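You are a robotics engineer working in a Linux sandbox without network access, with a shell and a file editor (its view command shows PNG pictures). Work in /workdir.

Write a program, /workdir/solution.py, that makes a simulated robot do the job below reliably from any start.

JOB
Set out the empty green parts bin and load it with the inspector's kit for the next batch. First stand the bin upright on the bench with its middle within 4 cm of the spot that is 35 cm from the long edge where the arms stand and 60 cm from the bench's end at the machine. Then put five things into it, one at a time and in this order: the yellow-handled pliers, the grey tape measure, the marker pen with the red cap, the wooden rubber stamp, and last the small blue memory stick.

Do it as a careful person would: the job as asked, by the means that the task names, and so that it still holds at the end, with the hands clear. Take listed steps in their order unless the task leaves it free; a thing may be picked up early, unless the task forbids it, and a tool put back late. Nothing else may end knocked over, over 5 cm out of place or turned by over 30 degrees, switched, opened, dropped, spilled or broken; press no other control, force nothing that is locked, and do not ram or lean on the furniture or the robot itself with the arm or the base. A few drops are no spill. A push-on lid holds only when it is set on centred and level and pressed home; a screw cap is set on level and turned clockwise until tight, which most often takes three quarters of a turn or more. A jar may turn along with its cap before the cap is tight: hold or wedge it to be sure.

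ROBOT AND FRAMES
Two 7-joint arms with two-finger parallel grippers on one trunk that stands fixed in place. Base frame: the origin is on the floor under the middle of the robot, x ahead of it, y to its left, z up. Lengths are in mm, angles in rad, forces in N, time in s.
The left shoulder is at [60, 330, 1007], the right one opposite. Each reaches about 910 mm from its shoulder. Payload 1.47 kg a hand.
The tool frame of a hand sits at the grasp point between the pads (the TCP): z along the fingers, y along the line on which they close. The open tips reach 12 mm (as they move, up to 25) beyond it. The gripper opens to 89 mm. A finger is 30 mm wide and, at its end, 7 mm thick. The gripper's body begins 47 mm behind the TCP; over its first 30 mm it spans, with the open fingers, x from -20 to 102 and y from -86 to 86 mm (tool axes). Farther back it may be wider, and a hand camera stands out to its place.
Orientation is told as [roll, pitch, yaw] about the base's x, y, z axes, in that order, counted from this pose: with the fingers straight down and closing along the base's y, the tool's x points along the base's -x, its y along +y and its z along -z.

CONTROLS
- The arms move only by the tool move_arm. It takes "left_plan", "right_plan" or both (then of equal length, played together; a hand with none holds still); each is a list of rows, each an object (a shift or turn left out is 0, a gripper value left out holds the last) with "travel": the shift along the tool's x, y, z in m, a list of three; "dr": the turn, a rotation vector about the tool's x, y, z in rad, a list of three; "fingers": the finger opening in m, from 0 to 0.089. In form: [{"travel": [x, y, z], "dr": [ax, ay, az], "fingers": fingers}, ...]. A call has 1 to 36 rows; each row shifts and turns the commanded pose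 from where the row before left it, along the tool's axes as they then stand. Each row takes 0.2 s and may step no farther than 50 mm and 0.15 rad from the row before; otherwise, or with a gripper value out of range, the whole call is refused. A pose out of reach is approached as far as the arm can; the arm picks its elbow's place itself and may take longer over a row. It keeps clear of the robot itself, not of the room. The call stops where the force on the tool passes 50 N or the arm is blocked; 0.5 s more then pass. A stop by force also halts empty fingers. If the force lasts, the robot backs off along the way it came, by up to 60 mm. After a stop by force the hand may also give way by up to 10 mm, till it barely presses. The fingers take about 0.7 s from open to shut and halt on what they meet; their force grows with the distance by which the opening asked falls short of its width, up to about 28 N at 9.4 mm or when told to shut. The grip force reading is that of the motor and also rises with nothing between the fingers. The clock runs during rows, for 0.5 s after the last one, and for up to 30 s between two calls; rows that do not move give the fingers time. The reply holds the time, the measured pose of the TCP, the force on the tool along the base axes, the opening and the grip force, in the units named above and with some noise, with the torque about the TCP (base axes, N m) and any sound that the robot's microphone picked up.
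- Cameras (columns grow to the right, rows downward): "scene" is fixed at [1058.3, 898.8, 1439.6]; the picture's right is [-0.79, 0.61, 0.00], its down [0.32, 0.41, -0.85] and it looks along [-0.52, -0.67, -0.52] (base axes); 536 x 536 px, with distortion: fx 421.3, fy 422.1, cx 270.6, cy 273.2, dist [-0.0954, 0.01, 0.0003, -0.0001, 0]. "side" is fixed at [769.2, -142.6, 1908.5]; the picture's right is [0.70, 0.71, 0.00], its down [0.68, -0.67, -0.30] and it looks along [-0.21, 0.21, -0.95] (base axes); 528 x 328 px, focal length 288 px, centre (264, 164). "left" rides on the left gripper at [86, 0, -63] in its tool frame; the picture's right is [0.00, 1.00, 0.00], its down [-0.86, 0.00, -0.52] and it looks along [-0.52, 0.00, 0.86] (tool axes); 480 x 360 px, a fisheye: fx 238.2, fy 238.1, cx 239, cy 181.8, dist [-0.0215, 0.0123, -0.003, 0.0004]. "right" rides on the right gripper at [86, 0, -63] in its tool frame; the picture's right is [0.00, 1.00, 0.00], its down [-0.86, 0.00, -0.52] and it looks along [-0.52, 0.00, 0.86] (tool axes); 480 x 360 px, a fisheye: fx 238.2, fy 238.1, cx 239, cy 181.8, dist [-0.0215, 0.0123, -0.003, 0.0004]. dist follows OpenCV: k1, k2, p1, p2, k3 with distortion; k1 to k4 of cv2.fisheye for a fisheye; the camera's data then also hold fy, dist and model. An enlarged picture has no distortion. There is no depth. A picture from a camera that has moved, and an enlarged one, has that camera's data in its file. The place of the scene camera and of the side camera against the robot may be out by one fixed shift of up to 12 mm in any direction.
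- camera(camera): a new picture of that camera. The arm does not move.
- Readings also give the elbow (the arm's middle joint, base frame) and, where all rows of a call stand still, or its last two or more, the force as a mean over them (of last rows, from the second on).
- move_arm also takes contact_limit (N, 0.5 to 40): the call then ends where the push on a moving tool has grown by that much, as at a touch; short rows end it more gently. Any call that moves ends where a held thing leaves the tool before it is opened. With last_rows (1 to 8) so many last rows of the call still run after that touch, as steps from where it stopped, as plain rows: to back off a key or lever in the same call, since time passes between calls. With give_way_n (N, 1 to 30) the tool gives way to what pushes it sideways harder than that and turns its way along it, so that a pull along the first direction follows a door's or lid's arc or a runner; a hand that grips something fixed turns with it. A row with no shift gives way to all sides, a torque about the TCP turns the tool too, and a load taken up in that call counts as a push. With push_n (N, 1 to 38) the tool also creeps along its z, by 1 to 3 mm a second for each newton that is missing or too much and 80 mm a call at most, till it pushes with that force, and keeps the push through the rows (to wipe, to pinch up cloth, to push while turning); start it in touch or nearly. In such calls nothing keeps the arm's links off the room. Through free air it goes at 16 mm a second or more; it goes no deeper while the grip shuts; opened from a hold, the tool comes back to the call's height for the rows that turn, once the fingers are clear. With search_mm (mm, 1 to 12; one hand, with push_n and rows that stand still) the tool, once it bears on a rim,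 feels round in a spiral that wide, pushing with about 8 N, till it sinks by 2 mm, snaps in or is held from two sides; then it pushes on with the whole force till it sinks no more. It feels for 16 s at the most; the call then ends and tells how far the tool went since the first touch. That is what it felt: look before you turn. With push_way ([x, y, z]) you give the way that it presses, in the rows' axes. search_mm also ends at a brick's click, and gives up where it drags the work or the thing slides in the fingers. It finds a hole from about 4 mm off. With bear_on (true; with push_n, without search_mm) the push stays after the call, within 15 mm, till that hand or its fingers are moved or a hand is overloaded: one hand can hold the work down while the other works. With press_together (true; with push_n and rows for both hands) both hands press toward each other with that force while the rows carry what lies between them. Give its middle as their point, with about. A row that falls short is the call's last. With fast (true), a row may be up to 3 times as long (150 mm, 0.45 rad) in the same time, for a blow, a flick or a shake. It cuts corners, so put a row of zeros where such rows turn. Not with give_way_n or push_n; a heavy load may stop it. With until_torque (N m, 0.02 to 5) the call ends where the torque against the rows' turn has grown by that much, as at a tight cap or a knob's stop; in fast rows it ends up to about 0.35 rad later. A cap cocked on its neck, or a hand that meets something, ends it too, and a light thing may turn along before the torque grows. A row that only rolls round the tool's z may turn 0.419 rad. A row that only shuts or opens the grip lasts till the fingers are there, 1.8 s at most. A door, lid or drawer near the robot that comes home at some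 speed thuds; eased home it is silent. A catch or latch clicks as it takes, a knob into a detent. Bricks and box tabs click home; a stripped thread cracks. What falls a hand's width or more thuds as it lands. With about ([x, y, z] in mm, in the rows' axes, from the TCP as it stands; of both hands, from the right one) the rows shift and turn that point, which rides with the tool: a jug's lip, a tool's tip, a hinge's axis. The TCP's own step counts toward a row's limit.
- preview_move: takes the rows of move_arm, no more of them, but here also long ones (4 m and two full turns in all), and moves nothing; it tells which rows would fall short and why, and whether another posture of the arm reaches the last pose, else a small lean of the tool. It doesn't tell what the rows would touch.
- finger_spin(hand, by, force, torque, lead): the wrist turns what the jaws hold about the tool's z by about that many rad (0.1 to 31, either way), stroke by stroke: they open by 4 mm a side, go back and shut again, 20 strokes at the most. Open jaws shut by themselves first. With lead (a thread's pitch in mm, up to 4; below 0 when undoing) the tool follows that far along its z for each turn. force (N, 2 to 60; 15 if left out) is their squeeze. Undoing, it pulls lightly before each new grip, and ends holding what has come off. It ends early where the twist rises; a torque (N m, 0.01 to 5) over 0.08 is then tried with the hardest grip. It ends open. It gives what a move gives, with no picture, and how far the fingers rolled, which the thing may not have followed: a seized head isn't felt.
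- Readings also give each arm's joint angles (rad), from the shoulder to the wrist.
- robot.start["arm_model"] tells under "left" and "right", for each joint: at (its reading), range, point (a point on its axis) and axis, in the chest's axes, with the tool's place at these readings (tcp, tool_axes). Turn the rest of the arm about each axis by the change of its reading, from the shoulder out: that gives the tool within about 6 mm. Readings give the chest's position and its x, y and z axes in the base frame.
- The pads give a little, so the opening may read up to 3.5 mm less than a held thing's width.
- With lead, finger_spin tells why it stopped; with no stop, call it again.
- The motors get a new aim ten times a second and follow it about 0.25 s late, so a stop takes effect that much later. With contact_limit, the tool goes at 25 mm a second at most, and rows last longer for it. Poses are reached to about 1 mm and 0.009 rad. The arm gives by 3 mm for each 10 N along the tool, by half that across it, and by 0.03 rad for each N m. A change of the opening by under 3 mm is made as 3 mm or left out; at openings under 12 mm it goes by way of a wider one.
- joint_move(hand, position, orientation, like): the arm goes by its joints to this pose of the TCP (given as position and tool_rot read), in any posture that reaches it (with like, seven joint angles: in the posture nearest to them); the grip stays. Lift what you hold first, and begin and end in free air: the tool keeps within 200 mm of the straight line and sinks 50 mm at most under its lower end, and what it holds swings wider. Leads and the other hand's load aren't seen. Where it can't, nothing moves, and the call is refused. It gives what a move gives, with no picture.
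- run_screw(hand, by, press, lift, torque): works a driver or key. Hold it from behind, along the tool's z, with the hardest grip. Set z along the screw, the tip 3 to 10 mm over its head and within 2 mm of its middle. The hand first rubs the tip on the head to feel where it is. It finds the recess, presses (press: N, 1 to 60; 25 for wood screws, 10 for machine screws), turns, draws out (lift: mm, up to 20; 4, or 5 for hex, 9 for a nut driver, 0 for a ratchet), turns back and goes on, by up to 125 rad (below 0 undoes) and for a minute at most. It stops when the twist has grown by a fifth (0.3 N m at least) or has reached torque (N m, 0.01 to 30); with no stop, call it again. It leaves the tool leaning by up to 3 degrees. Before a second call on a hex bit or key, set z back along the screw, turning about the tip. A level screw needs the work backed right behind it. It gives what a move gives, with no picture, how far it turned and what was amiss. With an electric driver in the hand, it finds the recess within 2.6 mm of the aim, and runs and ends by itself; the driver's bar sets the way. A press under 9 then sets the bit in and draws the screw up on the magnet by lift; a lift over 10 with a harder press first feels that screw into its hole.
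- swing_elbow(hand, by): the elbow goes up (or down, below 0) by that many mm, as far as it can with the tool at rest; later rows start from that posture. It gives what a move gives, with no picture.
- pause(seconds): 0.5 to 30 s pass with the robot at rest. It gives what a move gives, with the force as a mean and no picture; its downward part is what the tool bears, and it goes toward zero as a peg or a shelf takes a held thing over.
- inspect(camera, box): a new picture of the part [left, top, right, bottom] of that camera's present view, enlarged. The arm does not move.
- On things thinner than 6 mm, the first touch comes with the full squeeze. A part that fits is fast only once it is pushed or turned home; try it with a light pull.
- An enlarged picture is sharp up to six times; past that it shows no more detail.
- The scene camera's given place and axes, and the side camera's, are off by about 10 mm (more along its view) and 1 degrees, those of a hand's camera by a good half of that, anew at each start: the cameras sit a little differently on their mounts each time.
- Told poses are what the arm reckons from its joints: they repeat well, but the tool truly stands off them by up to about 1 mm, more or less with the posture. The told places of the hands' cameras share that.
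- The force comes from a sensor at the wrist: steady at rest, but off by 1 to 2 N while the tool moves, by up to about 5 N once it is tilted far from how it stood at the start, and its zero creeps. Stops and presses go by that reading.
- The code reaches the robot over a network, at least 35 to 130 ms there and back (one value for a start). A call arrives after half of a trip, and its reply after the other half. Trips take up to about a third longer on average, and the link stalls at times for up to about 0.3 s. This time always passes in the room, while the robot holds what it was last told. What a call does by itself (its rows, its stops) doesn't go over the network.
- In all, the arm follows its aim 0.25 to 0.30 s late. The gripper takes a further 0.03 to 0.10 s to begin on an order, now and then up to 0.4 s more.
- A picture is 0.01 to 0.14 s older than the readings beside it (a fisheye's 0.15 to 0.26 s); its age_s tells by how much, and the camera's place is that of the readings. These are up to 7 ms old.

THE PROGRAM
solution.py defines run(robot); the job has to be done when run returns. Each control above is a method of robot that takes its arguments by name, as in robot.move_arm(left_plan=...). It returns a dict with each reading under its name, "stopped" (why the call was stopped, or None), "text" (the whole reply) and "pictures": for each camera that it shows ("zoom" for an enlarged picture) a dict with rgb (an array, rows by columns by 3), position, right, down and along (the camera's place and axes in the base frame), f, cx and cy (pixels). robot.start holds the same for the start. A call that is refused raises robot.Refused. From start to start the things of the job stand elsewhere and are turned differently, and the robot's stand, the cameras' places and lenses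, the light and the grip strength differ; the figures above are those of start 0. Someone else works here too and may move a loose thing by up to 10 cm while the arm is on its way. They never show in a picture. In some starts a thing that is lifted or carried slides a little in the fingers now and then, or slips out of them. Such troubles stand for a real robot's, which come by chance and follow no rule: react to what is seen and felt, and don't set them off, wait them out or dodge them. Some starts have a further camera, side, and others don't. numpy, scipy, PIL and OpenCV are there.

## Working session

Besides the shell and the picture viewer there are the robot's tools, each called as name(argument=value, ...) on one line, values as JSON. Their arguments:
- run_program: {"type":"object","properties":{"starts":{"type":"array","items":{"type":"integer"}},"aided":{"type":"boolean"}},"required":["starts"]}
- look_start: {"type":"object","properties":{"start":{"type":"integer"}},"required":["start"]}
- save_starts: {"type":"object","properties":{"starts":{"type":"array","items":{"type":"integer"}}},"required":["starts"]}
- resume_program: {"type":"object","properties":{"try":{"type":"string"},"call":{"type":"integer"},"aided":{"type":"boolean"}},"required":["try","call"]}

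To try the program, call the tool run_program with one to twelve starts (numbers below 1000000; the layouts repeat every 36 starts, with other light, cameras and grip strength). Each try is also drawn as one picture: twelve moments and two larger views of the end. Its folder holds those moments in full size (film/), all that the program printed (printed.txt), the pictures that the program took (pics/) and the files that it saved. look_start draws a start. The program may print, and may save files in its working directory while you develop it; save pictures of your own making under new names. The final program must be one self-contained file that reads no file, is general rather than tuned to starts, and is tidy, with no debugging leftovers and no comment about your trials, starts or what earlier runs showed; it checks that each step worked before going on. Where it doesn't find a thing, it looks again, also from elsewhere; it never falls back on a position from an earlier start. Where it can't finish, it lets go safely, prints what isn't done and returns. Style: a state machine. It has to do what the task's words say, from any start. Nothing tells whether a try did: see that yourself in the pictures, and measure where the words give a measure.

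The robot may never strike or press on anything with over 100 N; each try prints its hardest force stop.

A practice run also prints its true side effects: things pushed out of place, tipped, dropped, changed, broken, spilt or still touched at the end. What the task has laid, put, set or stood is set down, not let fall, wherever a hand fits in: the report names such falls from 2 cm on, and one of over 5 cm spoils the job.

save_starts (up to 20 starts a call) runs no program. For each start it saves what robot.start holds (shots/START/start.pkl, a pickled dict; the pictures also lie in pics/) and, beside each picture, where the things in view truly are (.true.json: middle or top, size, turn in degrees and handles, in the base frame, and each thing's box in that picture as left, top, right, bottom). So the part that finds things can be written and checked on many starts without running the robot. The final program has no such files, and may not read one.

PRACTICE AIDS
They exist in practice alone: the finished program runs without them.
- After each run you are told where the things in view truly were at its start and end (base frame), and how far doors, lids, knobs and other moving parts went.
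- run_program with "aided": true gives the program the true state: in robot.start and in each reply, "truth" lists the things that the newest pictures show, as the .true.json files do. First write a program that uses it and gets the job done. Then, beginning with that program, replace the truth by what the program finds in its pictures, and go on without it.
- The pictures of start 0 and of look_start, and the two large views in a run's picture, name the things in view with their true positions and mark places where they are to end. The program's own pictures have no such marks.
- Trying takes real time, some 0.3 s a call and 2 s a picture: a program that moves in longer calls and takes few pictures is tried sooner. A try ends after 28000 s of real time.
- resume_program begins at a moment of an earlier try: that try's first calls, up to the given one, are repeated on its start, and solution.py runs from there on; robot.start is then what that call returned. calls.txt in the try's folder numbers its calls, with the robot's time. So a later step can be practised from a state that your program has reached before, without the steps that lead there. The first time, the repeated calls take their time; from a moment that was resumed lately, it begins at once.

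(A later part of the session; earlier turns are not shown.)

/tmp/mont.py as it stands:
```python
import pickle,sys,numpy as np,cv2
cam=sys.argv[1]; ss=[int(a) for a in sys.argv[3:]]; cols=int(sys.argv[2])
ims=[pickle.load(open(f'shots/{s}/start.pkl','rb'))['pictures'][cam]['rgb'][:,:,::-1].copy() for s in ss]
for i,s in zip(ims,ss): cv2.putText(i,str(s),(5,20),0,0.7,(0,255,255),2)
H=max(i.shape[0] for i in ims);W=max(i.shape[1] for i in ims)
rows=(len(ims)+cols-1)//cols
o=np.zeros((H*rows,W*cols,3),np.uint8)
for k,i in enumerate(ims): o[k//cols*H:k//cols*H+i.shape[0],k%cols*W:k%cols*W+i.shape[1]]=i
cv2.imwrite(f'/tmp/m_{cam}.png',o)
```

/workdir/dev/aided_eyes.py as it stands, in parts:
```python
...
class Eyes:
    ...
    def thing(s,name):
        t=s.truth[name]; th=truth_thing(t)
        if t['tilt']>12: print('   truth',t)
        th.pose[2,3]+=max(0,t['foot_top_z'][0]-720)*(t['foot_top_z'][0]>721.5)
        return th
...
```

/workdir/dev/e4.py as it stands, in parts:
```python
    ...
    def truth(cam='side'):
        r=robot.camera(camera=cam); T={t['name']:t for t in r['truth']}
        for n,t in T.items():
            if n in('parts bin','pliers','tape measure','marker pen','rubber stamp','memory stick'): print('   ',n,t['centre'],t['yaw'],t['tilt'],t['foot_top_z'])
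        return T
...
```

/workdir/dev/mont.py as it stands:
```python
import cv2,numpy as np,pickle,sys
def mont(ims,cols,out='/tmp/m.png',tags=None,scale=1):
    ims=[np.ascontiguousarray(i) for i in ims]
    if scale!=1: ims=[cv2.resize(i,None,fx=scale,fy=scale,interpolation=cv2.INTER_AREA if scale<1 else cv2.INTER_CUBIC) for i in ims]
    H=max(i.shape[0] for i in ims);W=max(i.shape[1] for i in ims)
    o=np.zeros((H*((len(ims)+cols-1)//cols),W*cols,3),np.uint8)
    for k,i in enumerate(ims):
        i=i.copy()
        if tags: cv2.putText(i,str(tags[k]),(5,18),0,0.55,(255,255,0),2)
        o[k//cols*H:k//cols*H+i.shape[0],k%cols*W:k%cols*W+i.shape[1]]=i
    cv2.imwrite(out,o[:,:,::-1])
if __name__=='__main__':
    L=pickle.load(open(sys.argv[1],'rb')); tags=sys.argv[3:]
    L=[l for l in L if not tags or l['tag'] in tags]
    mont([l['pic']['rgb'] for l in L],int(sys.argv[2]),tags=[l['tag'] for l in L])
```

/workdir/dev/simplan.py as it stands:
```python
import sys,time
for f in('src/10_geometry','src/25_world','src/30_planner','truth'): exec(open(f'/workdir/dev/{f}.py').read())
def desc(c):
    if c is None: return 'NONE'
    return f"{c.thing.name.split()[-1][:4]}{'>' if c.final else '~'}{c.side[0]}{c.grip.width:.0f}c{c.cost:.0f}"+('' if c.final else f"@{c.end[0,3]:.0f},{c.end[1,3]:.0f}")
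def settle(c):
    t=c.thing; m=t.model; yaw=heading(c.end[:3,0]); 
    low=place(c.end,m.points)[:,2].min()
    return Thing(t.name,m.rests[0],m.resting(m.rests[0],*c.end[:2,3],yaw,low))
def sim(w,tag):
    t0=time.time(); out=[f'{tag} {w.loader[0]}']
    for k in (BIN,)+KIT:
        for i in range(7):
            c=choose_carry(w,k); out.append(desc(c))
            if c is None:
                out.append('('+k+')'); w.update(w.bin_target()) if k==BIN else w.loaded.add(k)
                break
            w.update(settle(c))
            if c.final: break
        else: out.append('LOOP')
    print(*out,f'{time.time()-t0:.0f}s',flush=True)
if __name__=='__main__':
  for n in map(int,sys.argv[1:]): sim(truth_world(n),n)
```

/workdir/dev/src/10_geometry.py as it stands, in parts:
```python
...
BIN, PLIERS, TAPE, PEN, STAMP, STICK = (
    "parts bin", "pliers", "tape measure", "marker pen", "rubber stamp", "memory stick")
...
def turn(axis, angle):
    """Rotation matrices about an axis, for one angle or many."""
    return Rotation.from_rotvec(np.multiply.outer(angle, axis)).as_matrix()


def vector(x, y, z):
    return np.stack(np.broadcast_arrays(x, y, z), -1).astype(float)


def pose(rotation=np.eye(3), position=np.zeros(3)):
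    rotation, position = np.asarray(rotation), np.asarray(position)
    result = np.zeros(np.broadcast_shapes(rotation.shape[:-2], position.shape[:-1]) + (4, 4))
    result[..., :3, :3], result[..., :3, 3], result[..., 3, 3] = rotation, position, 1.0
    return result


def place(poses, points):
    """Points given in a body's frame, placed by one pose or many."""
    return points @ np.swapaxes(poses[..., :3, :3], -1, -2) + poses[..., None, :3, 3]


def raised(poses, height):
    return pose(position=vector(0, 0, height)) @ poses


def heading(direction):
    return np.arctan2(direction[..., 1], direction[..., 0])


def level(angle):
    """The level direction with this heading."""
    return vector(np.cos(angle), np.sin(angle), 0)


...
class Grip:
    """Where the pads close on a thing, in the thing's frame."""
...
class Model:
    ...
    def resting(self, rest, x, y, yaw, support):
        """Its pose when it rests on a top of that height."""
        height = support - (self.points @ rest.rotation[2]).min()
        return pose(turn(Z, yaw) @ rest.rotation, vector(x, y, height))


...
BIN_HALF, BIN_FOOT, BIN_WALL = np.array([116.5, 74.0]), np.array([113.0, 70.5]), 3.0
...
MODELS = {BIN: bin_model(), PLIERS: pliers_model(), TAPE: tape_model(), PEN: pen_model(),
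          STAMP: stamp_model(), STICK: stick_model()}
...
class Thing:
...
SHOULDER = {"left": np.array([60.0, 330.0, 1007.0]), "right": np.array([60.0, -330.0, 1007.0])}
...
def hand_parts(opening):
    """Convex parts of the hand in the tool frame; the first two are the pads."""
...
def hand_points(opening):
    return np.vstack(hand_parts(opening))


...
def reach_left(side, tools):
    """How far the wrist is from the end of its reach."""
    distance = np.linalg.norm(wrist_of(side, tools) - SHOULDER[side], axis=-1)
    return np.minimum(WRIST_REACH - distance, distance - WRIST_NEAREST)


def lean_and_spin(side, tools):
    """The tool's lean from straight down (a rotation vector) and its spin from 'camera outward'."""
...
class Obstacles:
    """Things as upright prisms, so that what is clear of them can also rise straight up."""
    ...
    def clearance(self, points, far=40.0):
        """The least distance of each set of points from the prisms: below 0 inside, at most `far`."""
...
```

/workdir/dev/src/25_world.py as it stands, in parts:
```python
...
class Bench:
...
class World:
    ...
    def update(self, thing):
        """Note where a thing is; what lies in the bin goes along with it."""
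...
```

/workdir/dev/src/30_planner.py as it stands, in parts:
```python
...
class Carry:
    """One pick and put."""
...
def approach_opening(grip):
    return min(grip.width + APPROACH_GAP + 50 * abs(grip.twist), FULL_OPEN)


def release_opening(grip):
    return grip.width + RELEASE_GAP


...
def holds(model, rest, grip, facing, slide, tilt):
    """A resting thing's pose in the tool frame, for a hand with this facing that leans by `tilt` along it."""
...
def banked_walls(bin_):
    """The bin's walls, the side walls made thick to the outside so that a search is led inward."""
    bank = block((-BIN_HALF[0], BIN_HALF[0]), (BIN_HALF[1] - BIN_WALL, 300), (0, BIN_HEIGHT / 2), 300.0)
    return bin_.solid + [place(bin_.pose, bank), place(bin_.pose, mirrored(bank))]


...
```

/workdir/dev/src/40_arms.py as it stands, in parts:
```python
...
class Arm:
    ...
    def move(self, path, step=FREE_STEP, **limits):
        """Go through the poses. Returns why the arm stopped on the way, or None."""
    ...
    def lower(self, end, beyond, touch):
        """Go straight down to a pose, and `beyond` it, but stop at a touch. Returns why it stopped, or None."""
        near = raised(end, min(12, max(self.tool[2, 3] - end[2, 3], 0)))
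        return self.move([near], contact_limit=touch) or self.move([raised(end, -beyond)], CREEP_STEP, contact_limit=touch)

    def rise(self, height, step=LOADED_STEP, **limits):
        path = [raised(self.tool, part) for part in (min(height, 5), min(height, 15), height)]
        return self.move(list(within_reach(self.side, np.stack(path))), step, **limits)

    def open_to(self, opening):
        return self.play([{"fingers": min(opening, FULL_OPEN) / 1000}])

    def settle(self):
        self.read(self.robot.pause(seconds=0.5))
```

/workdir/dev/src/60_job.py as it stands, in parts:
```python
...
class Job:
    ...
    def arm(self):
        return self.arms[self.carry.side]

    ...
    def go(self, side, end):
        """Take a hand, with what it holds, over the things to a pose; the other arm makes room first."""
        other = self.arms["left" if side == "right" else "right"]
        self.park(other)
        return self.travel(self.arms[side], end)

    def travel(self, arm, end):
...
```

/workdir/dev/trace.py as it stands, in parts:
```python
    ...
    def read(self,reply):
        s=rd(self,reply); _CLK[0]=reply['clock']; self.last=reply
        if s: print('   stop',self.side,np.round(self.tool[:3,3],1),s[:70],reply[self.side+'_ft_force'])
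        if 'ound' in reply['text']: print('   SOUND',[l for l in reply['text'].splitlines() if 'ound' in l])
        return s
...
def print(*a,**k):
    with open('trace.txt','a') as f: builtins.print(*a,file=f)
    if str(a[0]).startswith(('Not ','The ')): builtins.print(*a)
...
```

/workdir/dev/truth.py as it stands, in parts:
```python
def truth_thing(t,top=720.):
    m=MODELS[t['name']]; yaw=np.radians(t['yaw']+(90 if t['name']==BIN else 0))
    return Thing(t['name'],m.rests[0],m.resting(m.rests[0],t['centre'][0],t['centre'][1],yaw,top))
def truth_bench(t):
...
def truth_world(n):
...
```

View /tmp/m.png

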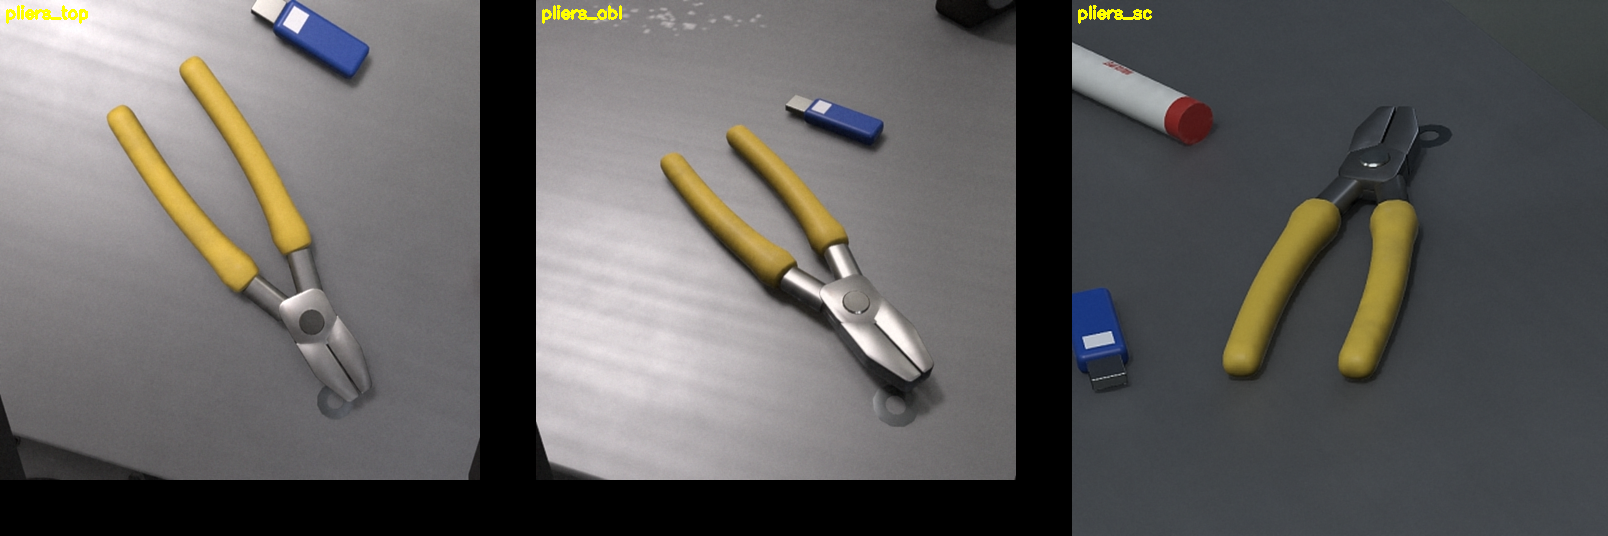

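```bash
cd /workdir; sed -n 8,22p runs/008_start34/trace.txt | cut -c1-170; grep -n "grasp\|stop\|plan" runs/008_start28/trace.txt | sed -n 1,22p | cut -c1-150; cat > dev/logs.py <<'E'
import pickle,sys,glob
sys.path.insert(0,'/workdir/dev')
from mont import mont
def load(run):
    L=[]
    with open(f'/workdir/runs/{run}/log.pkl','rb') as f:
        while True:
            try: L.append(pickle.load(f))
            except EOFError: return L
E
python - <<'E'
import sys; sys.path.insert(0,'/workdir/dev')
from logs import *
ims=[]
for r in ('008_start1','008_start28','008_start34'):
    L=load(r); ims+=[L[-4]['pic']['rgb'],L[-3]['pic']['rgb']]
mont(ims,3,scale=0.9)
E
```

```text
[128s #61] grasp->CHECK width 34.0 off [-0.3  0.3 99.5] cpu0.0
   look parts bin moved 81.0 0.02 [891. 100. 782.] tilt 0
[131s #65] plan->APPROACH parts bin left w12 final=False cost 7.8 from [891. 100. 782.] to [729. 146. 782.] cpu1.1
   look parts bin moved 0.0 0.00 [891. 100. 782.] tilt 0
[153s #78] grasp->CHECK width 34.0 off [ 0.2  0.7 99.9] cpu0.0
   look parts bin moved 5.4 0.00 [893. 105. 782.] tilt 0
[155s #82] plan->APPROACH parts bin left w12 final=False cost 7.8 from [893. 105. 782.] to [735. 172. 782.] cpu1.1
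   look parts bin moved 0.0 0.00 [893. 105. 782.] tilt 0
[177s #95] grasp->CHECK width 34.0 off [ -0.   -0.  100.3] cpu0.0
   look parts bin moved 5.8 0.00 [896. 110. 782.] tilt 0
[180s #99] plan->APPROACH parts bin left w12 final=False cost 7.8 from [896. 110. 782.] to [738. 144. 782.] cpu1.1
   look parts bin moved 0.0 0.00 [896. 110. 782.] tilt 0
[202s #112] grasp->CHECK width 34.0 off [ 0.6  0.5 99.6] cpu0.0
   look parts bin moved 4.5 0.00 [898. 114. 782.] tilt 0
[204s #116] plan->APPROACH parts bin left w12 final=False cost 7.8 from [898. 114. 782.] to [737. 178. 782.] cpu1.2
2:[73s #31] plan->APPROACH memory stick right w18 final=False cost 2.6 from [ 746. -107.  724.] to [ 668. -136.  724.] cpu2.8
4:   stop right [ 751.3 -109.   745.2] stopped in row 9 (right hand): the force on the tool changed by as muc [0.1, -0.1, 0.9]
5:[100s #45] grasp->CARRY width 17.9 off [-0.1  0.4 -0.2] cpu0.0
7:   stop right [ 665.5 -130.8  747.9] stopped in row 8 (right hand): the force on the tool changed by as muc [0.0, -0.4, 0.4]
11:[118s #55] plan->APPROACH parts bin left w3.0 final=False cost 0.9 from [827. 302. 782.] to [749. 311. 782.] cpu1.5
13:[144s #68] grasp->CARRY width 2.7 off [ 0.5 -0.1  1.1] cpu0.0
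15:   stop left [693.2 266.  845.4] stopped in row 7 (left hand): the force on the tool changed by as much [-0.2, -0.2, -1.2]
19:[159s #79] plan->APPROACH parts bin left w3.0 final=True cost 0.2 from [751. 311. 782.] to [815.  38. 782.] cpu0.5
21:[174s #90] grasp->CARRY width 3.1 off [-0.4  0.2  0.7] cpu0.0
23:   stop left [779.1  99.1 840.2] stopped in row 10 (left hand): the force on the tool changed by as muc [0.6, -0.3, -2.2]
27:[192s #100] plan->APPROACH pliers left w25 final=False cost 3.9 from [607.  76. 728.] to [589.   7. 728.] cpu1.7
29:   stop left [648.9  90.6 756.5] stopped in row 3 (left hand): the force on the tool changed by as much [0.2, -0.3, 0.0]
30:[211s #110] grasp->CHECK width 46.4 off [ -0.7   0.3 106.2] cpu0.0
32:[213s #114] plan->APPROACH pliers left w25 final=False cost 3.9 from [607.  76. 728.] to [589.   7. 728.] cpu1.7
34:   stop left [650.6  91.2 755.8] stopped in row 4 (left hand): the force on the tool changed by as much [-0.3, -0.3, 0.1]
35:[230s #124] grasp->CHECK width 46.8 off [  1.4   1.2 105.1] cpu0.0
37:[232s #128] plan->APPROACH pliers left w25 final=False cost 3.9 from [607.  76. 728.] to [589.   7. 728.] cpu1.7
39:   stop left [650.5  89.9 755.9] stopped in row 5 (left hand): the force on the tool changed by as much [0.0, -0.7, 0.5]
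40:[250s #138] grasp->CHECK width 46.8 off [  1.7  -0.7 105.4] cpu0.0
42:[252s #142] plan->APPROACH pliers left w25 final=False cost 3.9 from [607.  76. 728.] to [589.   7. 728.] cpu1.8
44:   stop left [650.8  90.6 755.4] stopped in row 5 (left hand): the force on the tool changed by as much [0.0, -0.3, 0.9]
45:[272s #153] grasp->CHECK width 46.8 off [  0.9  -0.1 104.6] cpu0.0
```

View /tmp/m.png

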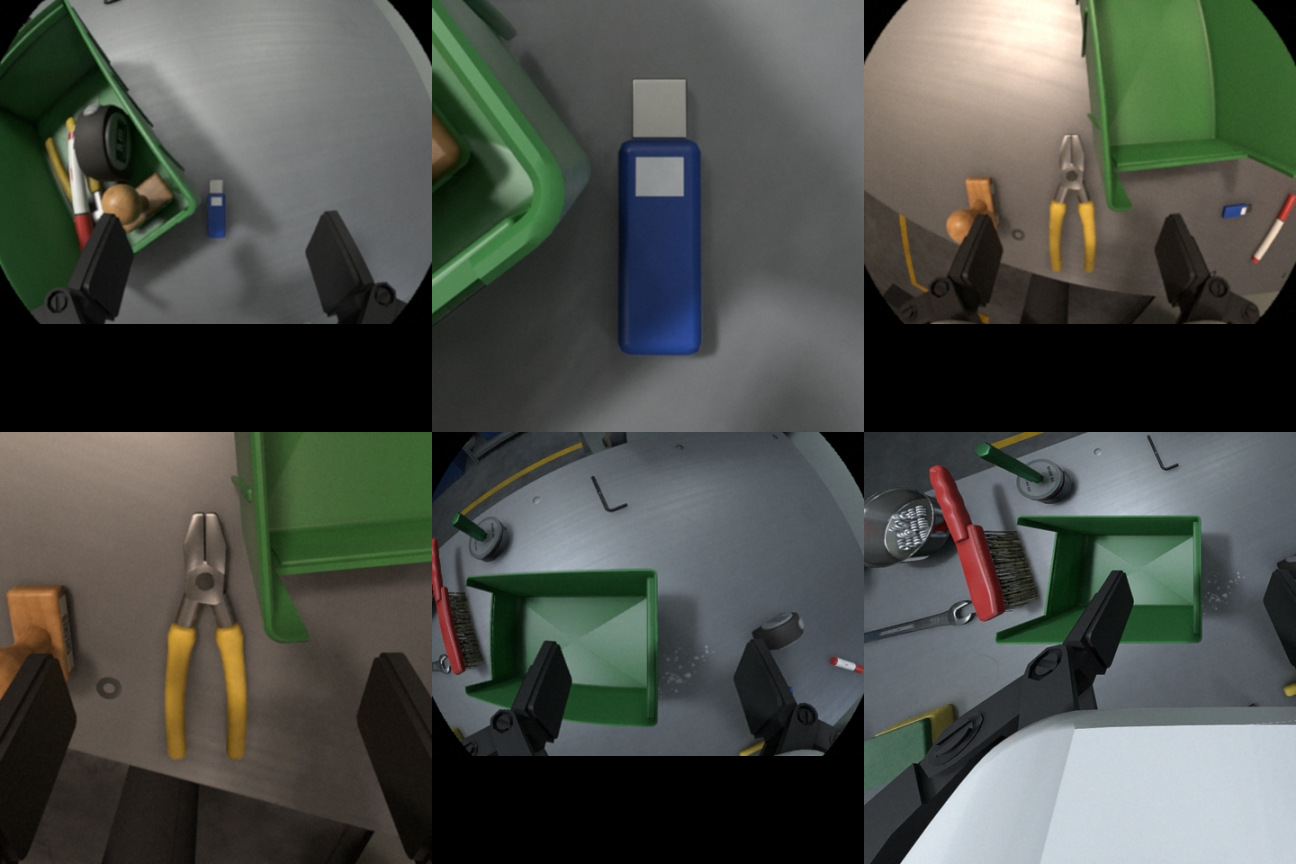

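```bash
cd /workdir; cat > /tmp/d28.py <<'E'
__name__='x'
exec(open('/workdir/dev/simplan.py').read())
sys.path.insert(0,'/workdir/dev'); from logs import load
for run,n,name,z in(('008_start28',28,PLIERS,755.5),('008_start1',1,STICK,810.4)):
    L=load(run); w=truth_world(n); r=L[-3]
    for k,(ri,p) in r['believed'].items(): w.things[k]=Thing(k,MODELS[k].rests[ri],p)
    T=r['tool'].copy(); T[2,3]=z
    op=approach_opening(MODELS[name].rests[0].grips[0])
    print(run,np.round(T[:3,3]),'lean',np.degrees(np.arccos(-T[2,2])))
    for k,t in w.things.items():
        if k==name: continue
        O=Obstacles(t.solid); o=[]
        for i,p in enumerate(hand_parts(op)):
            c=O.clearance(place(T,p)[:,None,:]); 
            if c.min()<25: o.append((i,round(float(c.min()),1),p[c.argmin()].round()))
        if o: print(k,o)
    b=w.things[BIN]; tops=place(np.linalg.inv(T)@b.pose,np.array([[-116.5,74,62.5],[-116.5,-74,62.5],[-116.5,65,62.5],[-116.5,-65,62.5],[-90,74,62.5],[-90,-74,62.5]])); print(tops.round())
E
python /tmp/d28.py;  python dev/mont.py runs/004_start0/log.pkl 4 h40_0 h40_90 h20_0 h20_45 h20_90 h20_135 h20_-45 h20_-90
```

```text
008_start28 [650.  91. 756.] lean 15.127781407216121
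parts bin [(0, 12.8, array([16., 30., 23.])), (2, 7.5, array([ 8., 38., 15.])), (4, 13.1, array([  8.,  40., -19.])), (6, 7.2, array([ 25.,  40., -55.])), (8, 24.7, array([109.,  12., -65.]))]
rubber stamp [(5, 16.5, array([ -8., -74., -50.]))]
[[ 38.  44. -82.]
 [ 53. 192. -78.]
 [ 39.  53. -82.]
 [ 52. 183. -78.]
 [ 64.  42. -75.]
 [ 78. 189. -71.]]
008_start1 [ 760. -201.  810.] lean 40.109800531755276
parts bin [(1, 10.4, array([ -8., -27.,  24.])), (3, 3.4, array([  0., -34.,  16.])), (5, 13.1, array([  8., -37., -18.]))]
[[ -26. -165.  -69.]
 [  30.  -37.  -20.]
 [ -23. -157.  -66.]
 [  27.  -45.  -23.]
 [  -8. -178.  -54.]
 [  48.  -50.   -6.]]
```

```bash
cd /workdir; cat > dev/e5.py <<'E'
def run(robot):
    job=Job(robot); w=job.world; e=job.eyes; arm=job.arms['right']
    w.bench=Bench(720.,np.array([470.,-620,720]),0.)
    def tr():
        r=robot.camera(camera='right'); 
        for t in r['truth']: e.truth[t['name']]=t
        return e.truth[PLIERS]
    for k in MODELS:
        if k in e.truth: w.update(e.thing(k))
    m=MODELS[PLIERS]; home=None
    for x,wd,tilt,low in ((-45,53,.3,2),(-60,53,-.6,2),(-45,53,.65,2),(-25,51,.3,2),(-25,51,.65,1),(-5,47,.3,2),(-5,47,.65,1),(-5,47,-.65,1),(8,44,.3,1),(8,44,.65,1),(8,44,-.65,1),(26,36,.3,1),(36,28,.3,1),(36,28,.65,0.5),(43,25,0.65,0.5)):
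        th=e.thing(PLIERS); w.update(th)
        g=Grip((x,0,0),Y,wd,low,0)
        cands=[holds(m,m.rests[0],g,np.array(f),np.array(0.),np.array(tilt*s)) for f,s in((0,1),(np.pi,-1))]
        h=min(cands,key=lambda h:abs(lean_and_spin('right',th.pose@np.linalg.inv(h))[1]))
        if home is None: home=m.resting(m.rests[0],600,-200,heading(np.array([600,-200,0])-SHOULDER['right'])+np.pi/2,720)
        pick=th.pose@np.linalg.inv(h); job.holding=False
        arm.open_to(wd+22); job.go('right',raised(pick,70)); arm.lower(pick,0,3); arm.open_to(0); w0=arm.width; gf=arm.last['right_grip_force']
        arm.settle(); q0=np.array(arm.last['right_torque']); f0=np.array(arm.last['right_ft_force'])
        s=arm.rise(60); arm.settle(); t=tr(); exp=arm.tool@h; d=exp[:3,:3].T@(np.array(t['centre'])-exp[:3,3])
        q=exp[:3,:3].T@np.array(arm.last['right_torque'])
        print(f"x {x} tilt {tilt} low {low}: w {w0}->{arm.width} gf {gf} tilt {t['tilt']} d {d.round(1)} F {arm.last['right_ft_force']} Q {q.round(3)} tcp_x {np.linalg.inv(h)[0,3]:.0f}",s and s[:40])
        if arm.width>15:
            put=home@np.linalg.inv(h)
            job.carry=Carry(th,'right',g,h,home,0,False); job.holding=True
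            job.travel(arm,raised(put,80)); arm.move([pose(position=(0,-100,40))@arm.tool,arm.tool],45); arm.settle(); t=tr(); exp=arm.tool@h; d=exp[:3,:3].T@(np.array(t['centre'])-exp[:3,3])
            print(f"      after shake w {arm.width} tilt {t['tilt']} d {d.round(1)}")
            arm.lower(put,8,4); arm.open_to(arm.width+15); arm.rise(70)
        arm.open_to(89); tr()
E
cd dev; cat src/10_geometry.py src/25_world.py src/30_planner.py src/40_arms.py truth.py cam.py aided_eyes.py src/60_job.py trace.py e5.py > ../solution.py; grep -h grip_force ../runs/008_start3/trace.txt | sort | uniq -c;  grep -h grip_force ../runs/008_start14/trace.txt | sort | uniq -c
```

```text
      2 left_grip_force: 0.0
      1 left_grip_force: 0.1
      1 left_grip_force: 0.2
      1 left_grip_force: 15.8
      1 left_grip_force: 17.6
      1 left_grip_force: 17.8
      1 left_grip_force: 18.0
      1 left_grip_force: 0
      2 left_grip_force: 0.
      1 left_grip_force: 0.0
```

run_program(starts=[3], aided=true)

```text
start 3: the program ran to its end; ended at 413 s after 272 calls; force stops 0; side effects: none; picture: runs/009_start3/film.png
truly, at the start (base frame, mm): parts bin middle [806.0, 182.0, 782.0], turned -75.0 degrees; robot bench top [1050.0, 35.0, 720.0], turned 180.0 degrees; pliers middle [635.0, -141.0, 728.0], turned -3.0 degrees; tape measure middle [857.0, -311.0, 753.0], turned -131.0 degrees; marker pen middle [685.0, -379.0, 729.0], turned -47.0 degrees; rubber stamp middle [637.0, -12.0, 759.0], turned -157.0 degrees; memory stick middle [710.0, -230.0, 724.0], turned -176.0 degrees
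truly, at the end (base frame, mm): parts bin middle [806.0, 182.0, 782.0], turned -75.0 degrees; robot bench top [1050.0, 35.0, 720.0], turned 180.0 degrees; pliers middle [607.0, -203.0, 728.0], turned 103.0 degrees; tape measure middle [857.0, -311.0, 753.0], turned -131.0 degrees; marker pen middle [685.0, -379.0, 729.0], turned -47.0 degrees; rubber stamp middle [637.0, -12.0, 759.0], turned -157.0 degrees; memory stick middle [710.0, -230.0, 724.0], turned -176.0 degrees
```

```bash
cd /workdir; grep -v "stop right" runs/009_start3/trace.txt | cut -c1-200
```

```text
x -45 tilt 0.3 low 2: w 54.5->54.5 gf 21.5 tilt 3 d [ 0.6 -5.5 -5.2] F [-0.5, 0.0, -1.9] Q [ 0.011 -0.019 -0.01 ] tcp_x -42 None
      after shake w 54.5 tilt 3 d [ 1.8 -6.1 -5.2]
x -60 tilt -0.6 low 2: w 55.2->55.2 gf 21.8 tilt 24 d [ -2.   -2.9 -28.9] F [-0.3, -2.5, 0.1] Q [-0.124 -0.154 -0.079] tcp_x -63 None
      after shake w 54.7 tilt 33 d [ -6.9  -3.4 -37.4]
x -45 tilt 0.65 low 2: w 55.2->54.7 gf 21.3 tilt 25 d [ -3.8  -5.2 -20.3] F [0.2, 2.4, -3.5] Q [ 0.129  0.441 -0.06 ] tcp_x -41 None
      after shake w 54.7 tilt 28 d [ -5.5  -4.4 -22.9]
x -25 tilt 0.3 low 2: w 52.3->52.3 gf 22.0 tilt 1 d [ 1.1 -6.2 -2.5] F [0.1, 1.2, -2.9] Q [ 0.074  0.218 -0.01 ] tcp_x -22 None
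      after shake w 52.3 tilt 1 d [ 1.  -6.8 -2.2]
x -25 tilt 0.65 low 1: w 53.3->53.3 gf 21.9 tilt 1 d [ 0.1 -6.6 -0.7] F [0.3, 2.3, -3.4] Q [ 0.126  0.39  -0.071] tcp_x -21 None
      after shake w 53.3 tilt 1 d [-0.7 -6.3 -1.4]
x -5 tilt 0.3 low 2: w 49.2->49.2 gf 21.6 tilt 1 d [-2.2 -7.5 -0.6] F [0.1, 1.1, -2.7] Q [ 0.073  0.157 -0.011] tcp_x -2 None
      after shake w 48.7 tilt 1 d [-1.6 -7.9 -1.3]
x -5 tilt 0.65 low 1: w 49.2->49.2 gf 21.9 tilt 1 d [-3.1 -7.7 -0.6] F [0.2, 2.4, -3.7] Q [ 0.109  0.385 -0.062] tcp_x -1 None
      after shake w 49.2 tilt 0 d [-3.5 -8.5 -0.4]
x -5 tilt -0.65 low 1: w 49.9->49.9 gf 21.6 tilt 1 d [-1.5 -7.6 -0.3] F [-0.3, -2.8, -1.0] Q [-0.107 -0.226 -0.06 ] tcp_x -9 None
      after shake w 49.9 tilt 2 d [-1.5 -8.  -0.1]
x 8 tilt 0.3 low 1: w 48.0->48.0 gf 22.0 tilt 1 d [-3.4 -7.  -0.5] F [0.3, 1.1, -2.8] Q [ 0.085  0.137 -0.01 ] tcp_x 11 None
      after shake w 48.0 tilt 1 d [-3.5 -7.5 -0.4]
x 8 tilt 0.65 low 1: w 46.8->37.2 gf 22.2 tilt 35 d [ -5.5  -7.3 -15.8] F [0.8, 2.6, -2.5] Q [ 0.158  0.389 -0.071] tcp_x 13 None
      after shake w 33.1 tilt 44 d [ -7.8  -5.6 -22.6]
x 8 tilt -0.65 low 1: w 48.7->48.7 gf 22.0 tilt 1 d [-1.5 -6.6 -0.8] F [-0.1, -2.8, -1.1] Q [-0.11  -0.262 -0.07 ] tcp_x 3 None
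      after shake w 48.7 tilt 1 d [-1.  -7.  -1.1]
x 26 tilt 0.3 low 1: w 0.0->0.0 gf 16.1 tilt 1 d [ -4.2 -15.7 -36. ] F [0.5, 0.8, -0.9] Q [ 0.102  0.147 -0.021] tcp_x 29 stopped in row 4 (right hand): the held 
x 36 tilt 0.3 low 1: w 23.3->23.3 gf 21.7 tilt 25 d [  2.2  -7.4 -27.2] F [0.4, 1.4, -2.2] Q [ 0.126  0.126 -0.029] tcp_x 39 None
      after shake w 23.3 tilt 35 d [  7.2  -7.7 -34.9]
x 36 tilt 0.65 low 0.5: w 25.2->0.0 gf 21.2 tilt 1 d [ -5.5  -2.9 -36.4] F [0.6, 2.0, -1.8] Q [ 0.147  0.366 -0.07 ] tcp_x 42 stopped in row 4 (right hand): the held 
x 43 tilt 0.65 low 0.5: w 23.5->23.5 gf 22.1 tilt 1 d [-4.3 -6.4 -0.2] F [0.5, 1.9, -3.7] Q [ 0.136  0.202 -0.08 ] tcp_x 49 None
      after shake w 23.5 tilt 1 d [-5.  -6.3 -0.1]
```

```bash
cd /workdir; for s in 1 21; do echo == $s; grep -A22 "APPROACH pliers" runs/008_start$s/trace.txt | grep -v "^left\|^right\|^l$" | cut -c1-165 | head -24; done; echo; grep -h -B1 -A3 "transport->SET" runs/008_start8/trace.txt | tail -8 | cut -c1-200; grep -h "moved" runs/008*/trace.txt | awk '{for(i=1;i<=NF;i++) if($i=="moved" && $(i+1)>45) print}' | cut -c1-100 | head -30
```

```text
== 1
[153s #76] plan->APPROACH pliers right w25 final=True cost 2.4 from [ 593. -132.  728.] to [856. -31. 759.] cpu0.2
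   look pliers moved 0.0 0.00 [ 593. -132.  728.] tilt 1
   stop right [561.6 -88.  747.3] stopped in row 8 (right hand): the force on the tool changed by as muc [-0.2, -0.5, 0.7]
[170s #87] grasp->CARRY width 24.4 off [-0.2 -0.5 -0.7] cpu0.0
[177s #90] transport->SET_DOWN width 24.1 off [  0.5  -0.2 138.6] cpu0.0
   stop right [814.3 -54.2 814.8] stopped in row 3 (right hand): the force on the tool changed by as muc [0.1, 0.3, -2.1]
[183s #91] set_down->CARRY  cpu0.2
[186s #93] transport->SET_DOWN width 24.1 off [ -0.4  -0.3 123.4] cpu0.0
   stop right [798.6 -64.3 815.9] stopped in row 3 (right hand): the force on the tool changed by as muc [-0.3, 0.3, -1.2]
   let go at [ 0.5 -0.1 15.7] w 24.1
[198s #96] set_down->CHECK  cpu0.0
   look pliers moved 15.2 0.05 [830. -33. 730.] tilt 1
   look parts bin moved 1.0 0.00 [865. -60. 782.] tilt 0
[201s #103] plan->APPROACH tape measure right w32 final=False cost 10.6 from [ 899. -256.  754.] to [ 870. -283.  754.] cpu2.1
   look tape measure moved 0.0 0.00 [ 899. -256.  754.] tilt 1
[220s #115] grasp->CARRY width 32.0 off [-0.5 -0.2 -0.6] cpu0.0
[223s #117] transport->SET_DOWN width 32.0 off [ 0.8  0.1 21.8] cpu0.0
   stop right [ 864.4 -286.7  774.9] stopped in row 10 (right hand): the force on the tool changed by as mu [0.1, 0.0, -1.5]
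   let go at [-0.5  0.2 -0.6] w 32.0
[233s #121] set_down->CHECK  cpu0.0
   look tape measure moved 7.3 0.00 [ 876. -280.  754.] tilt 1
[235s #125] plan->APPROACH tape measure right w32 final=True cost 2.0 from [ 876. -280.  754.] to [859. -90. 757.] cpu0.3
   look tape measure moved 0.0 0.00 [ 876. -280.  754.] tilt 1
== 21
[146s #72] plan->APPROACH pliers right w25 final=True cost 4.6 from [ 562. -113.  728.] to [816.  21. 761.] cpu0.2
   look pliers moved 0.0 0.00 [ 562. -113.  728.] tilt 1
   stop right [ 517.  -144.   747.4] stopped in row 9 (right hand): the force on the tool changed by as muc [-0.3, -0.9, -0.3]
[170s #86] grasp->CARRY width 24.4 off [-0.7 -0.1 -0.7] cpu0.0
   stop right [ 516.4 -144.4  840.3] stopped in row 3 (right hand): the held thing left the tool; the comma [-0.1, -1.3, -1.0]
   NOT ARRIVED [779.  -7. 937.] [311.57   0.54] [0.894, 0.157, -0.407, 2.386, 1.866, 0.133, -1.929] clock: 172.8
The pliers slipped out of the fingers.
[178s #89] transport->CHECK width 0.0 off [-262.3 -137.6  142.4] cpu0.1
   look pliers moved 7.6 0.02 [ 555. -110.  728.] tilt 1
[180s #93] plan->APPROACH pliers right w25 final=False cost 1.6 from [ 555. -110.  728.] to [ 558. -112.  728.] cpu1.6
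   look pliers moved 0.0 0.00 [ 555. -110.  728.] tilt 1
   stop right [ 515.3 -137.8  743.1] stopped in row 8 (right hand): the force on the tool changed by as muc [0.0, -0.6, 0.3]
[198s #104] grasp->CARRY width 27.4 off [ 0.3 -0.4  0. ] cpu0.0
[201s #106] transport->SET_DOWN width 26.6 off [ 0.3  0.2 22.2] cpu0.0
   stop right [ 550.8 -159.1  747.5] stopped in row 9 (right hand): the force on the tool changed by as muc [0.0, -0.4, 0.2]
   let go at [-0.1  0.7  0. ] w 26.3
[210s #110] set_down->CHECK  cpu0.0
   look pliers moved 7.6 0.01 [ 551. -108.  728.] tilt 1
[213s #114] plan->APPROACH pliers right w25 final=True cost 1.5 from [ 551. -108.  728.] to [816.  21. 761.] cpu0.1
   look pliers moved 0.0 0.00 [ 551. -108.  728.] tilt 1
   stop right [ 542.9 -162.5  747.6] stopped in row 8 (right hand): the force on the tool changed by as muc [1.7, -1.4, 0.5]
[229s #125] grasp->CARRY width 24.4 off [ 0.3 -0.4 -0.4] cpu0.0
[235s #128] transport->SET_DOWN width 24.1 off [ -1.5  -0.2 154.4] cpu0.0
   stop right [778.2  -7.1 825.4] stopped in row 4 (right hand): the force on the tool changed by as muc [1.0, -1.1, -2.3]

[481s #270] set_down->CARRY  cpu0.2
[484s #272] transport->SET_DOWN width 18.0 off [ -0.1  -0.6 129.8] cpu0.0
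   stop right [727.   36.3 829.7] stopped in row 3 (right hand): the force on the tool changed by as muc [0.0, -1.3, 0.2]
[489s #273] set_down->CARRY  cpu0.2
[493s #275] transport->SET_DOWN width 18.0 off [  0.2   0.5 136.5] cpu0.0
   stop right [753.9  33.6 827.1] stopped in row 3 (right hand): the force on the tool changed by as muc [-0.1, -1.5, 0.3]
   let go at [ 0.5 -0.1 38.3] w 18.0
[503s #278] set_down->CHECK  cpu0.0
   look pliers moved 95.3 0.12 [ 607. -106.  728.] tilt 179
   look pliers moved 93.1 0.26 [ 525. -150.  728.] tilt 1
   look pliers moved 76.8 0.09 [ 501. -223.  728.] tilt 1
   look pliers moved 150.2 1.45 [ 383. -316.  728.] tilt 1
   look memory stick moved 47.6 0.10 [834. 119. 770.] tilt 40
   look parts bin moved 95.7 0.00 [706. 382. 782.] tilt 0
   look pliers moved 92.1 0.24 [656. -40. 728.] tilt 179
   look pliers moved 82.1 0.75 [ 699. -175.  728.] tilt 1
   look pliers moved 67.1 0.00 [ 679. -111.  728.] tilt 1
   look pliers moved 91.7 0.21 [592. -94. 728.] tilt 179
   look pliers moved 65.5 0.14 [574. -31. 728.] tilt 179
   look pliers moved 98.9 0.28 [ 604. -206.  728.] tilt 1
   look pliers moved 63.1 0.07 [ 625. -242.  728.] tilt 1
   look pliers moved 104.6 0.23 [ 712. -300.  728.] tilt 166
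   look marker pen moved 86.5 1.20 [ 701. -464.  729.] tilt 36
   look pliers moved 58.8 0.19 [ 746. -348.  728.] tilt 172
   look pliers moved 65.2 0.05 [ 536. -168.  728.] tilt 1
   look pliers moved 64.0 0.00 [ 505. -224.  728.] tilt 1
   look pliers moved 211.1 3.12 [ 295. -202.  728.] tilt 179
   look parts bin moved 81.0 0.02 [891. 100. 782.] tilt 0
```

```bash
cd /workdir; cat > dev/arr.py <<'E'
import sys,time,pickle
for f in('src/10_geometry','src/25_world','src/30_planner'): exec(open(f'/workdir/dev/{f}.py').read())
sys.path.insert(0,'/workdir/dev'); from mont import mont
def cma(f,x,sig,gens,rng,lam=40):
    N=len(x);mu=lam//2;wt=np.log(mu+.5)-np.log(np.arange(1,mu+1));wt/=wt.sum();me=1/(wt**2).sum()
    cc=4/(N+4);cs=(me+2)/(N+me+5);c1=2/((N+1.3)**2+me)*3;cm=min(1-c1,3*2*(me-2+1/me)/((N+2)**2+me));ds=1+cs
    pc=np.zeros(N);ps=np.zeros(N);C=np.eye(N);best=(1e9,x)
    for g in range(gens):
        d,B=np.linalg.eigh(C);d=np.sqrt(np.maximum(d,1e-12));z=rng.normal(size=(lam,N));y=(z*d)@B.T;Xs=x+sig*y;Xc=np.clip(Xs,0,1)
        v=f(Xc)+50*((Xs-Xc)**2).sum(1);o=np.argsort(v)[:mu]
        if v[o[0]]<best[0]:best=(v[o[0]],Xc[o[0]])
        yw=wt@y[o];x=x+sig*yw;ps=(1-cs)*ps+np.sqrt(cs*(2-cs)*me)*(B@(wt@z[o]));pc=(1-cc)*pc+np.sqrt(cc*(2-cc)*me)*yw
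        C=(1-c1-cm)*C+c1*np.outer(pc,pc)+cm*(y[o].T*wt)@y[o];sig*=np.exp(cs/ds*(np.linalg.norm(ps)/np.sqrt(N)-1))
    return best
def sf(v,least,ample): return 4*np.maximum((ample-v)/(ample-least),0)**2
mb=MODELS[BIN]; BIN0=Thing(BIN,mb.rests[0],mb.resting(mb.rests[0],0,0,0,720)); WALL=Obstacles(banked_walls(BIN0))
def seat(n,g,hold,x,y,askew,pitch,roll,lift):
    m=MODELS[n]; facing=heading(hold[...,0,:3])
    rot=turn(Z,askew)@turn(Y,pitch)@turn(X,roll)@turn(Z,-facing); poses=pose(rot,vector(x,y,0))
    lowest=place(poses,m.points)[...,2].min(-1); tips=place(poses@np.linalg.inv(hold),hand_points(release_opening(g)))[...,2].min(-1)
    return raised(poses,723+lift-np.minimum(lowest,tips)),np.maximum(lowest-tips,0)
def draw(things,n,g,tool):
    im=np.full((560,400,3),255,np.uint8)
    for ax,off in(((0,1),(250,150)),((0,2),(250,540+720*1.3))):
        f=lambda P:cv2.convexHull((P[:,ax]*(1.3,-1.3)+off).astype(np.int32))
        for p in BIN0.solid: cv2.polylines(im,[f(p)],True,(0,120,0),1)
        for t in things:
            for p in t.parts: cv2.polylines(im,[f(p)],True,(0,0,0),1)
        for i,p in enumerate(hand_parts(release_opening(g))):
            if i not in(7,9): cv2.polylines(im,[f(place(tool,p))],True,(255,0,0),1)
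    return im
E
cat > /tmp/pl.py <<'E'
exec(open('/workdir/dev/arr.py').read())
m=MODELS[PLIERS]; D=848; res=[]; rng=np.random.default_rng(int(sys.argv[1]))
for fc,gx,w in [(0,-3,49),(np.pi,-3,49),(np.pi,-24,53),(np.pi,6,48)]:
    g=Grip((gx,0,0),Y,w,1,0)
    lo,hi=np.array([(-.1,.8),(-40,40),(-50,50),(-.6,.6),(-.5,.5),(-.8,.8),(-.5,.5)]).T
    def ev(S,det=False):
        tilt,x,y,a,p,r,hd=S.T; h=holds(m,m.rests[0],g,np.full(len(S),fc),0*tilt,tilt); poses,gap=seat(PLIERS,g,h,x,y,a,p,r,0); tools=poses@np.linalg.inv(h)
        tw=pose(turn(Z,.4+hd),np.array([60+D*np.cos(.4),-330+D*np.sin(.4),0]))@tools
        reach=np.minimum(reach_left('right',tw),reach_left('right',raised(tw,100))+4)
        hc=WALL.clearance(place(tools,hand_points(w+5)),14.); ins=(BIN_FOOT-BIN_WALL-np.abs(place(poses,m.points)[...,:2])).min((-1,-2)); fall=poses[:,2,3]-730.5
        if det: return dict(reach=reach[0],wall=hc[0],ins=ins[0],gap=gap[0],fall=fall[0]),poses[0],tools[0]
        return sf(reach,0,10)+sf(hc,0,10)+sf(ins,0,6)+sf(-gap,-14,-3)+(fall/15)**2+2*hd**2
    out=sorted([cma(lambda U:ev(lo+U*(hi-lo)),rng.uniform(0,1,7),.25,70,rng) for _ in range(6)],key=lambda r:r[0])
    for v,u in out[:3]:
        S=lo+u*(hi-lo); d,P,T=ev(S[None],True); print(round(fc),gx,'%.1f'%v,S.round(2),{k:round(float(x),1) for k,x in d.items()},flush=True)
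    d,P,T=ev((lo+out[0][1]*(hi-lo))[None],True); res.append(draw([Thing(PLIERS,m.rests[0],P)],PLIERS,g,T))
mont(res,4)
E
OMP_NUM_THREADS=1 python /tmp/pl.py 0
```

```text
0 -3 1.4 [ 0.74  2.22 -4.42  0.58  0.08 -0.47  0.  ] {'reach': 18.0, 'wall': 6.5, 'ins': 5.7, 'gap': 0.0, 'fall': 14.5}
0 -3 1.4 [ 0.72 -4.55 -4.8   0.59  0.09 -0.46 -0.01] {'reach': 22.7, 'wall': 6.6, 'ins': 5.7, 'gap': 0.0, 'fall': 14.8}
0 -3 1.4 [ 0.73  9.25  4.76 -0.59  0.09  0.47  0.03] {'reach': 10.0, 'wall': 6.8, 'ins': 5.8, 'gap': 0.0, 'fall': 15.2}
3 -3 1.5 [ 0.8   8.49 -5.03 -0.6   0.1   0.39 -0.  ] {'reach': 13.8, 'wall': 5.6, 'ins': 4.7, 'gap': 0.0, 'fall': 10.7}
3 -3 1.5 [ 0.8  10.23 -5.03 -0.6   0.1   0.39 -0.  ] {'reach': 12.1, 'wall': 5.6, 'ins': 4.7, 'gap': 0.0, 'fall': 10.7}
3 -3 1.5 [ 8.00e-01  1.21e+01 -5.03e+00 -6.00e-01  1.00e-01  3.90e-01 -1.00e-02] {'reach': 10.2, 'wall': 5.6, 'ins': 4.7, 'gap': 0.0, 'fall': 10.7}
3 -24 1.4 [ 0.8  22.25  7.38  0.55  0.14 -0.51  0.  ] {'reach': 21.6, 'wall': 6.6, 'ins': 5.8, 'gap': 0.0, 'fall': 14.5}
3 -24 1.4 [ 0.73  8.74  6.28  0.57  0.14 -0.49  0.  ] {'reach': 29.1, 'wall': 6.5, 'ins': 5.9, 'gap': 0.0, 'fall': 14.5}
3 -24 1.5 [ 0.73 16.01 -6.1  -0.57  0.15  0.49  0.03] {'reach': 21.6, 'wall': 6.5, 'ins': 5.8, 'gap': 0.0, 'fall': 14.7}
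3 6 2.7 [ 0.79 -4.58 -5.51 -0.6   0.11  0.26  0.03] {'reach': 10.0, 'wall': 3.0, 'ins': 4.5, 'gap': 0.0, 'fall': 10.3}
3 6 2.7 [ 0.79 -6.65 -5.51 -0.6   0.11  0.26  0.03] {'reach': 11.9, 'wall': 3.0, 'ins': 4.5, 'gap': 0.0, 'fall': 10.5}
3 6 2.7 [  0.79 -13.58  -5.5   -0.6    0.11   0.26   0.  ] {'reach': 18.2, 'wall': 3.0, 'ins': 4.5, 'gap': 0.0, 'fall': 10.3}
```

View /tmp/m.png

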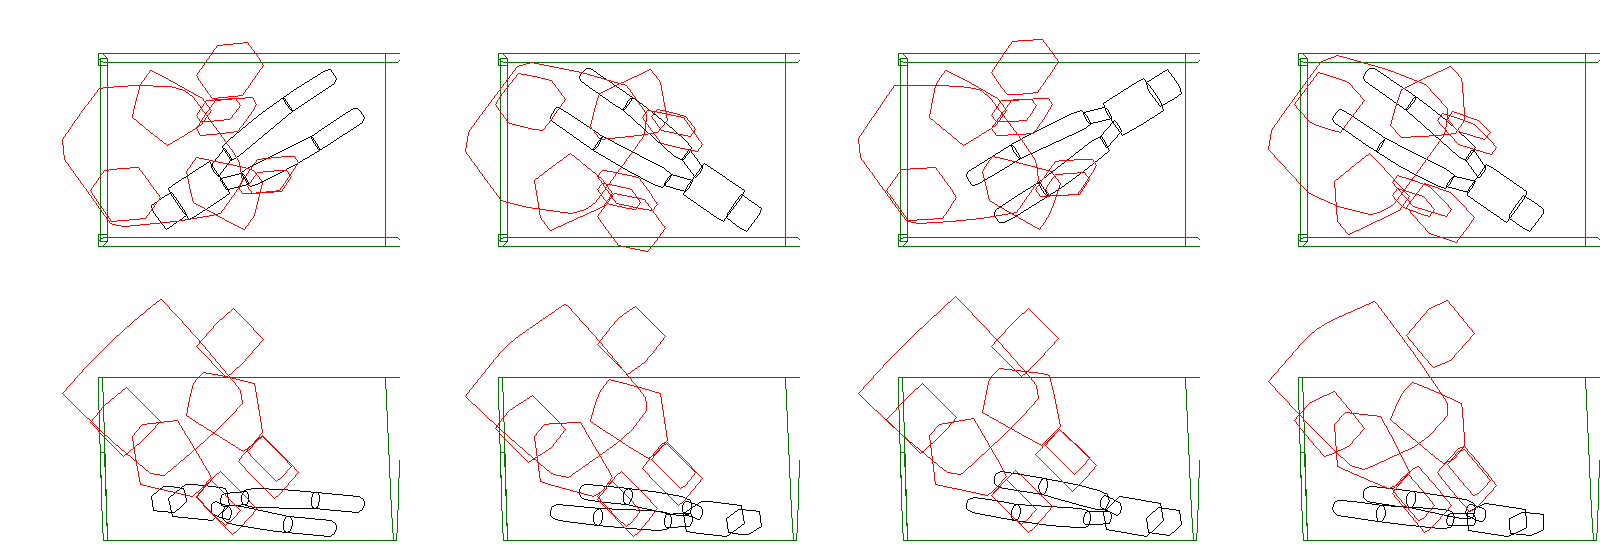

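```bash
cd /workdir; python - <<'E'
p='dev/truth.py'; s=open(p).read()
s=s.replace("""    return Thing(t['name'],m.rests[0],m.resting(m.rests[0],t['centre'][0],t['centre'][1],yaw,top))""","""    c=np.array(t['centre'],float)
    if t['name']==PLIERS: c=c+level(yaw+np.pi/2)*7*(1 if t['tilt']<90 else -1)
    return Thing(t['name'],m.rests[0],m.resting(m.rests[0],c[0],c[1],yaw,top))""")
open(p,'w').write(s)
E
cat > dev/e6.py <<'E'
def run(robot):
    job=Job(robot); w=job.world; e=job.eyes; arm=job.arms['right']
    w.bench=Bench(720.,np.array([470.,-620,720]),0.)
    def tr(n):
        r=robot.camera(camera='right'); 
        for t in r['truth']: e.truth[t['name']]=t
        return e.truth[n]
    for k in MODELS:
        if k in e.truth: w.update(e.thing(k))
    big=robot.start['right_position'][1]<-200
    for n,g,pitch in ((PLIERS,Grip((-10,0,0),Y,50,1,0),.55 if big else .36),(PEN,Grip((0,0,0),Y,17,2,0),.9 if big else .6),(STICK,Grip((-6,0,0),Y,18,1,0),1.0)):
        m=MODELS[n]; th=e.thing(n); w.update(th)
        cands=[holds(m,m.rests[0],g,np.array(f),np.array(0.),np.array(.6)) for f in(0,np.pi)]
        h=min(cands,key=lambda h:abs(lean_and_spin('right',th.pose@np.linalg.inv(h))[1]))
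        pick=th.pose@np.linalg.inv(h); job.holding=False
        arm.open_to(g.width+22); job.go('right',raised(pick,70)); arm.lower(pick,0,3); arm.open_to(0); arm.rise(70)
        t=tr(n); exp=arm.tool@h; print(n,arm.width,'d',(exp[:3,:3].T@(np.array(t['centre'])-exp[:3,3])).round(1),'yaw',t['yaw'],np.degrees(th.yaw))
        put=pick@pose(turn(Y,-pitch)); put=raised(put,720-place(put@h,m.points)[:,2].min())
        arm.move([raised(put,30)]); arm.lower(put,5,1.5); t=tr(n); print('  release',t['centre'],t['tilt'],t['foot_top_z'])
        arm.open_to(arm.width+8); arm.settle(); arm.rise(70); t=tr(n); print('  after',t['centre'],t['tilt'])
E
cd dev; cat src/10_geometry.py src/25_world.py src/30_planner.py src/40_arms.py truth.py cam.py aided_eyes.py src/60_job.py trace.py e6.py > ../solution.py
```

```text
(no output)
```

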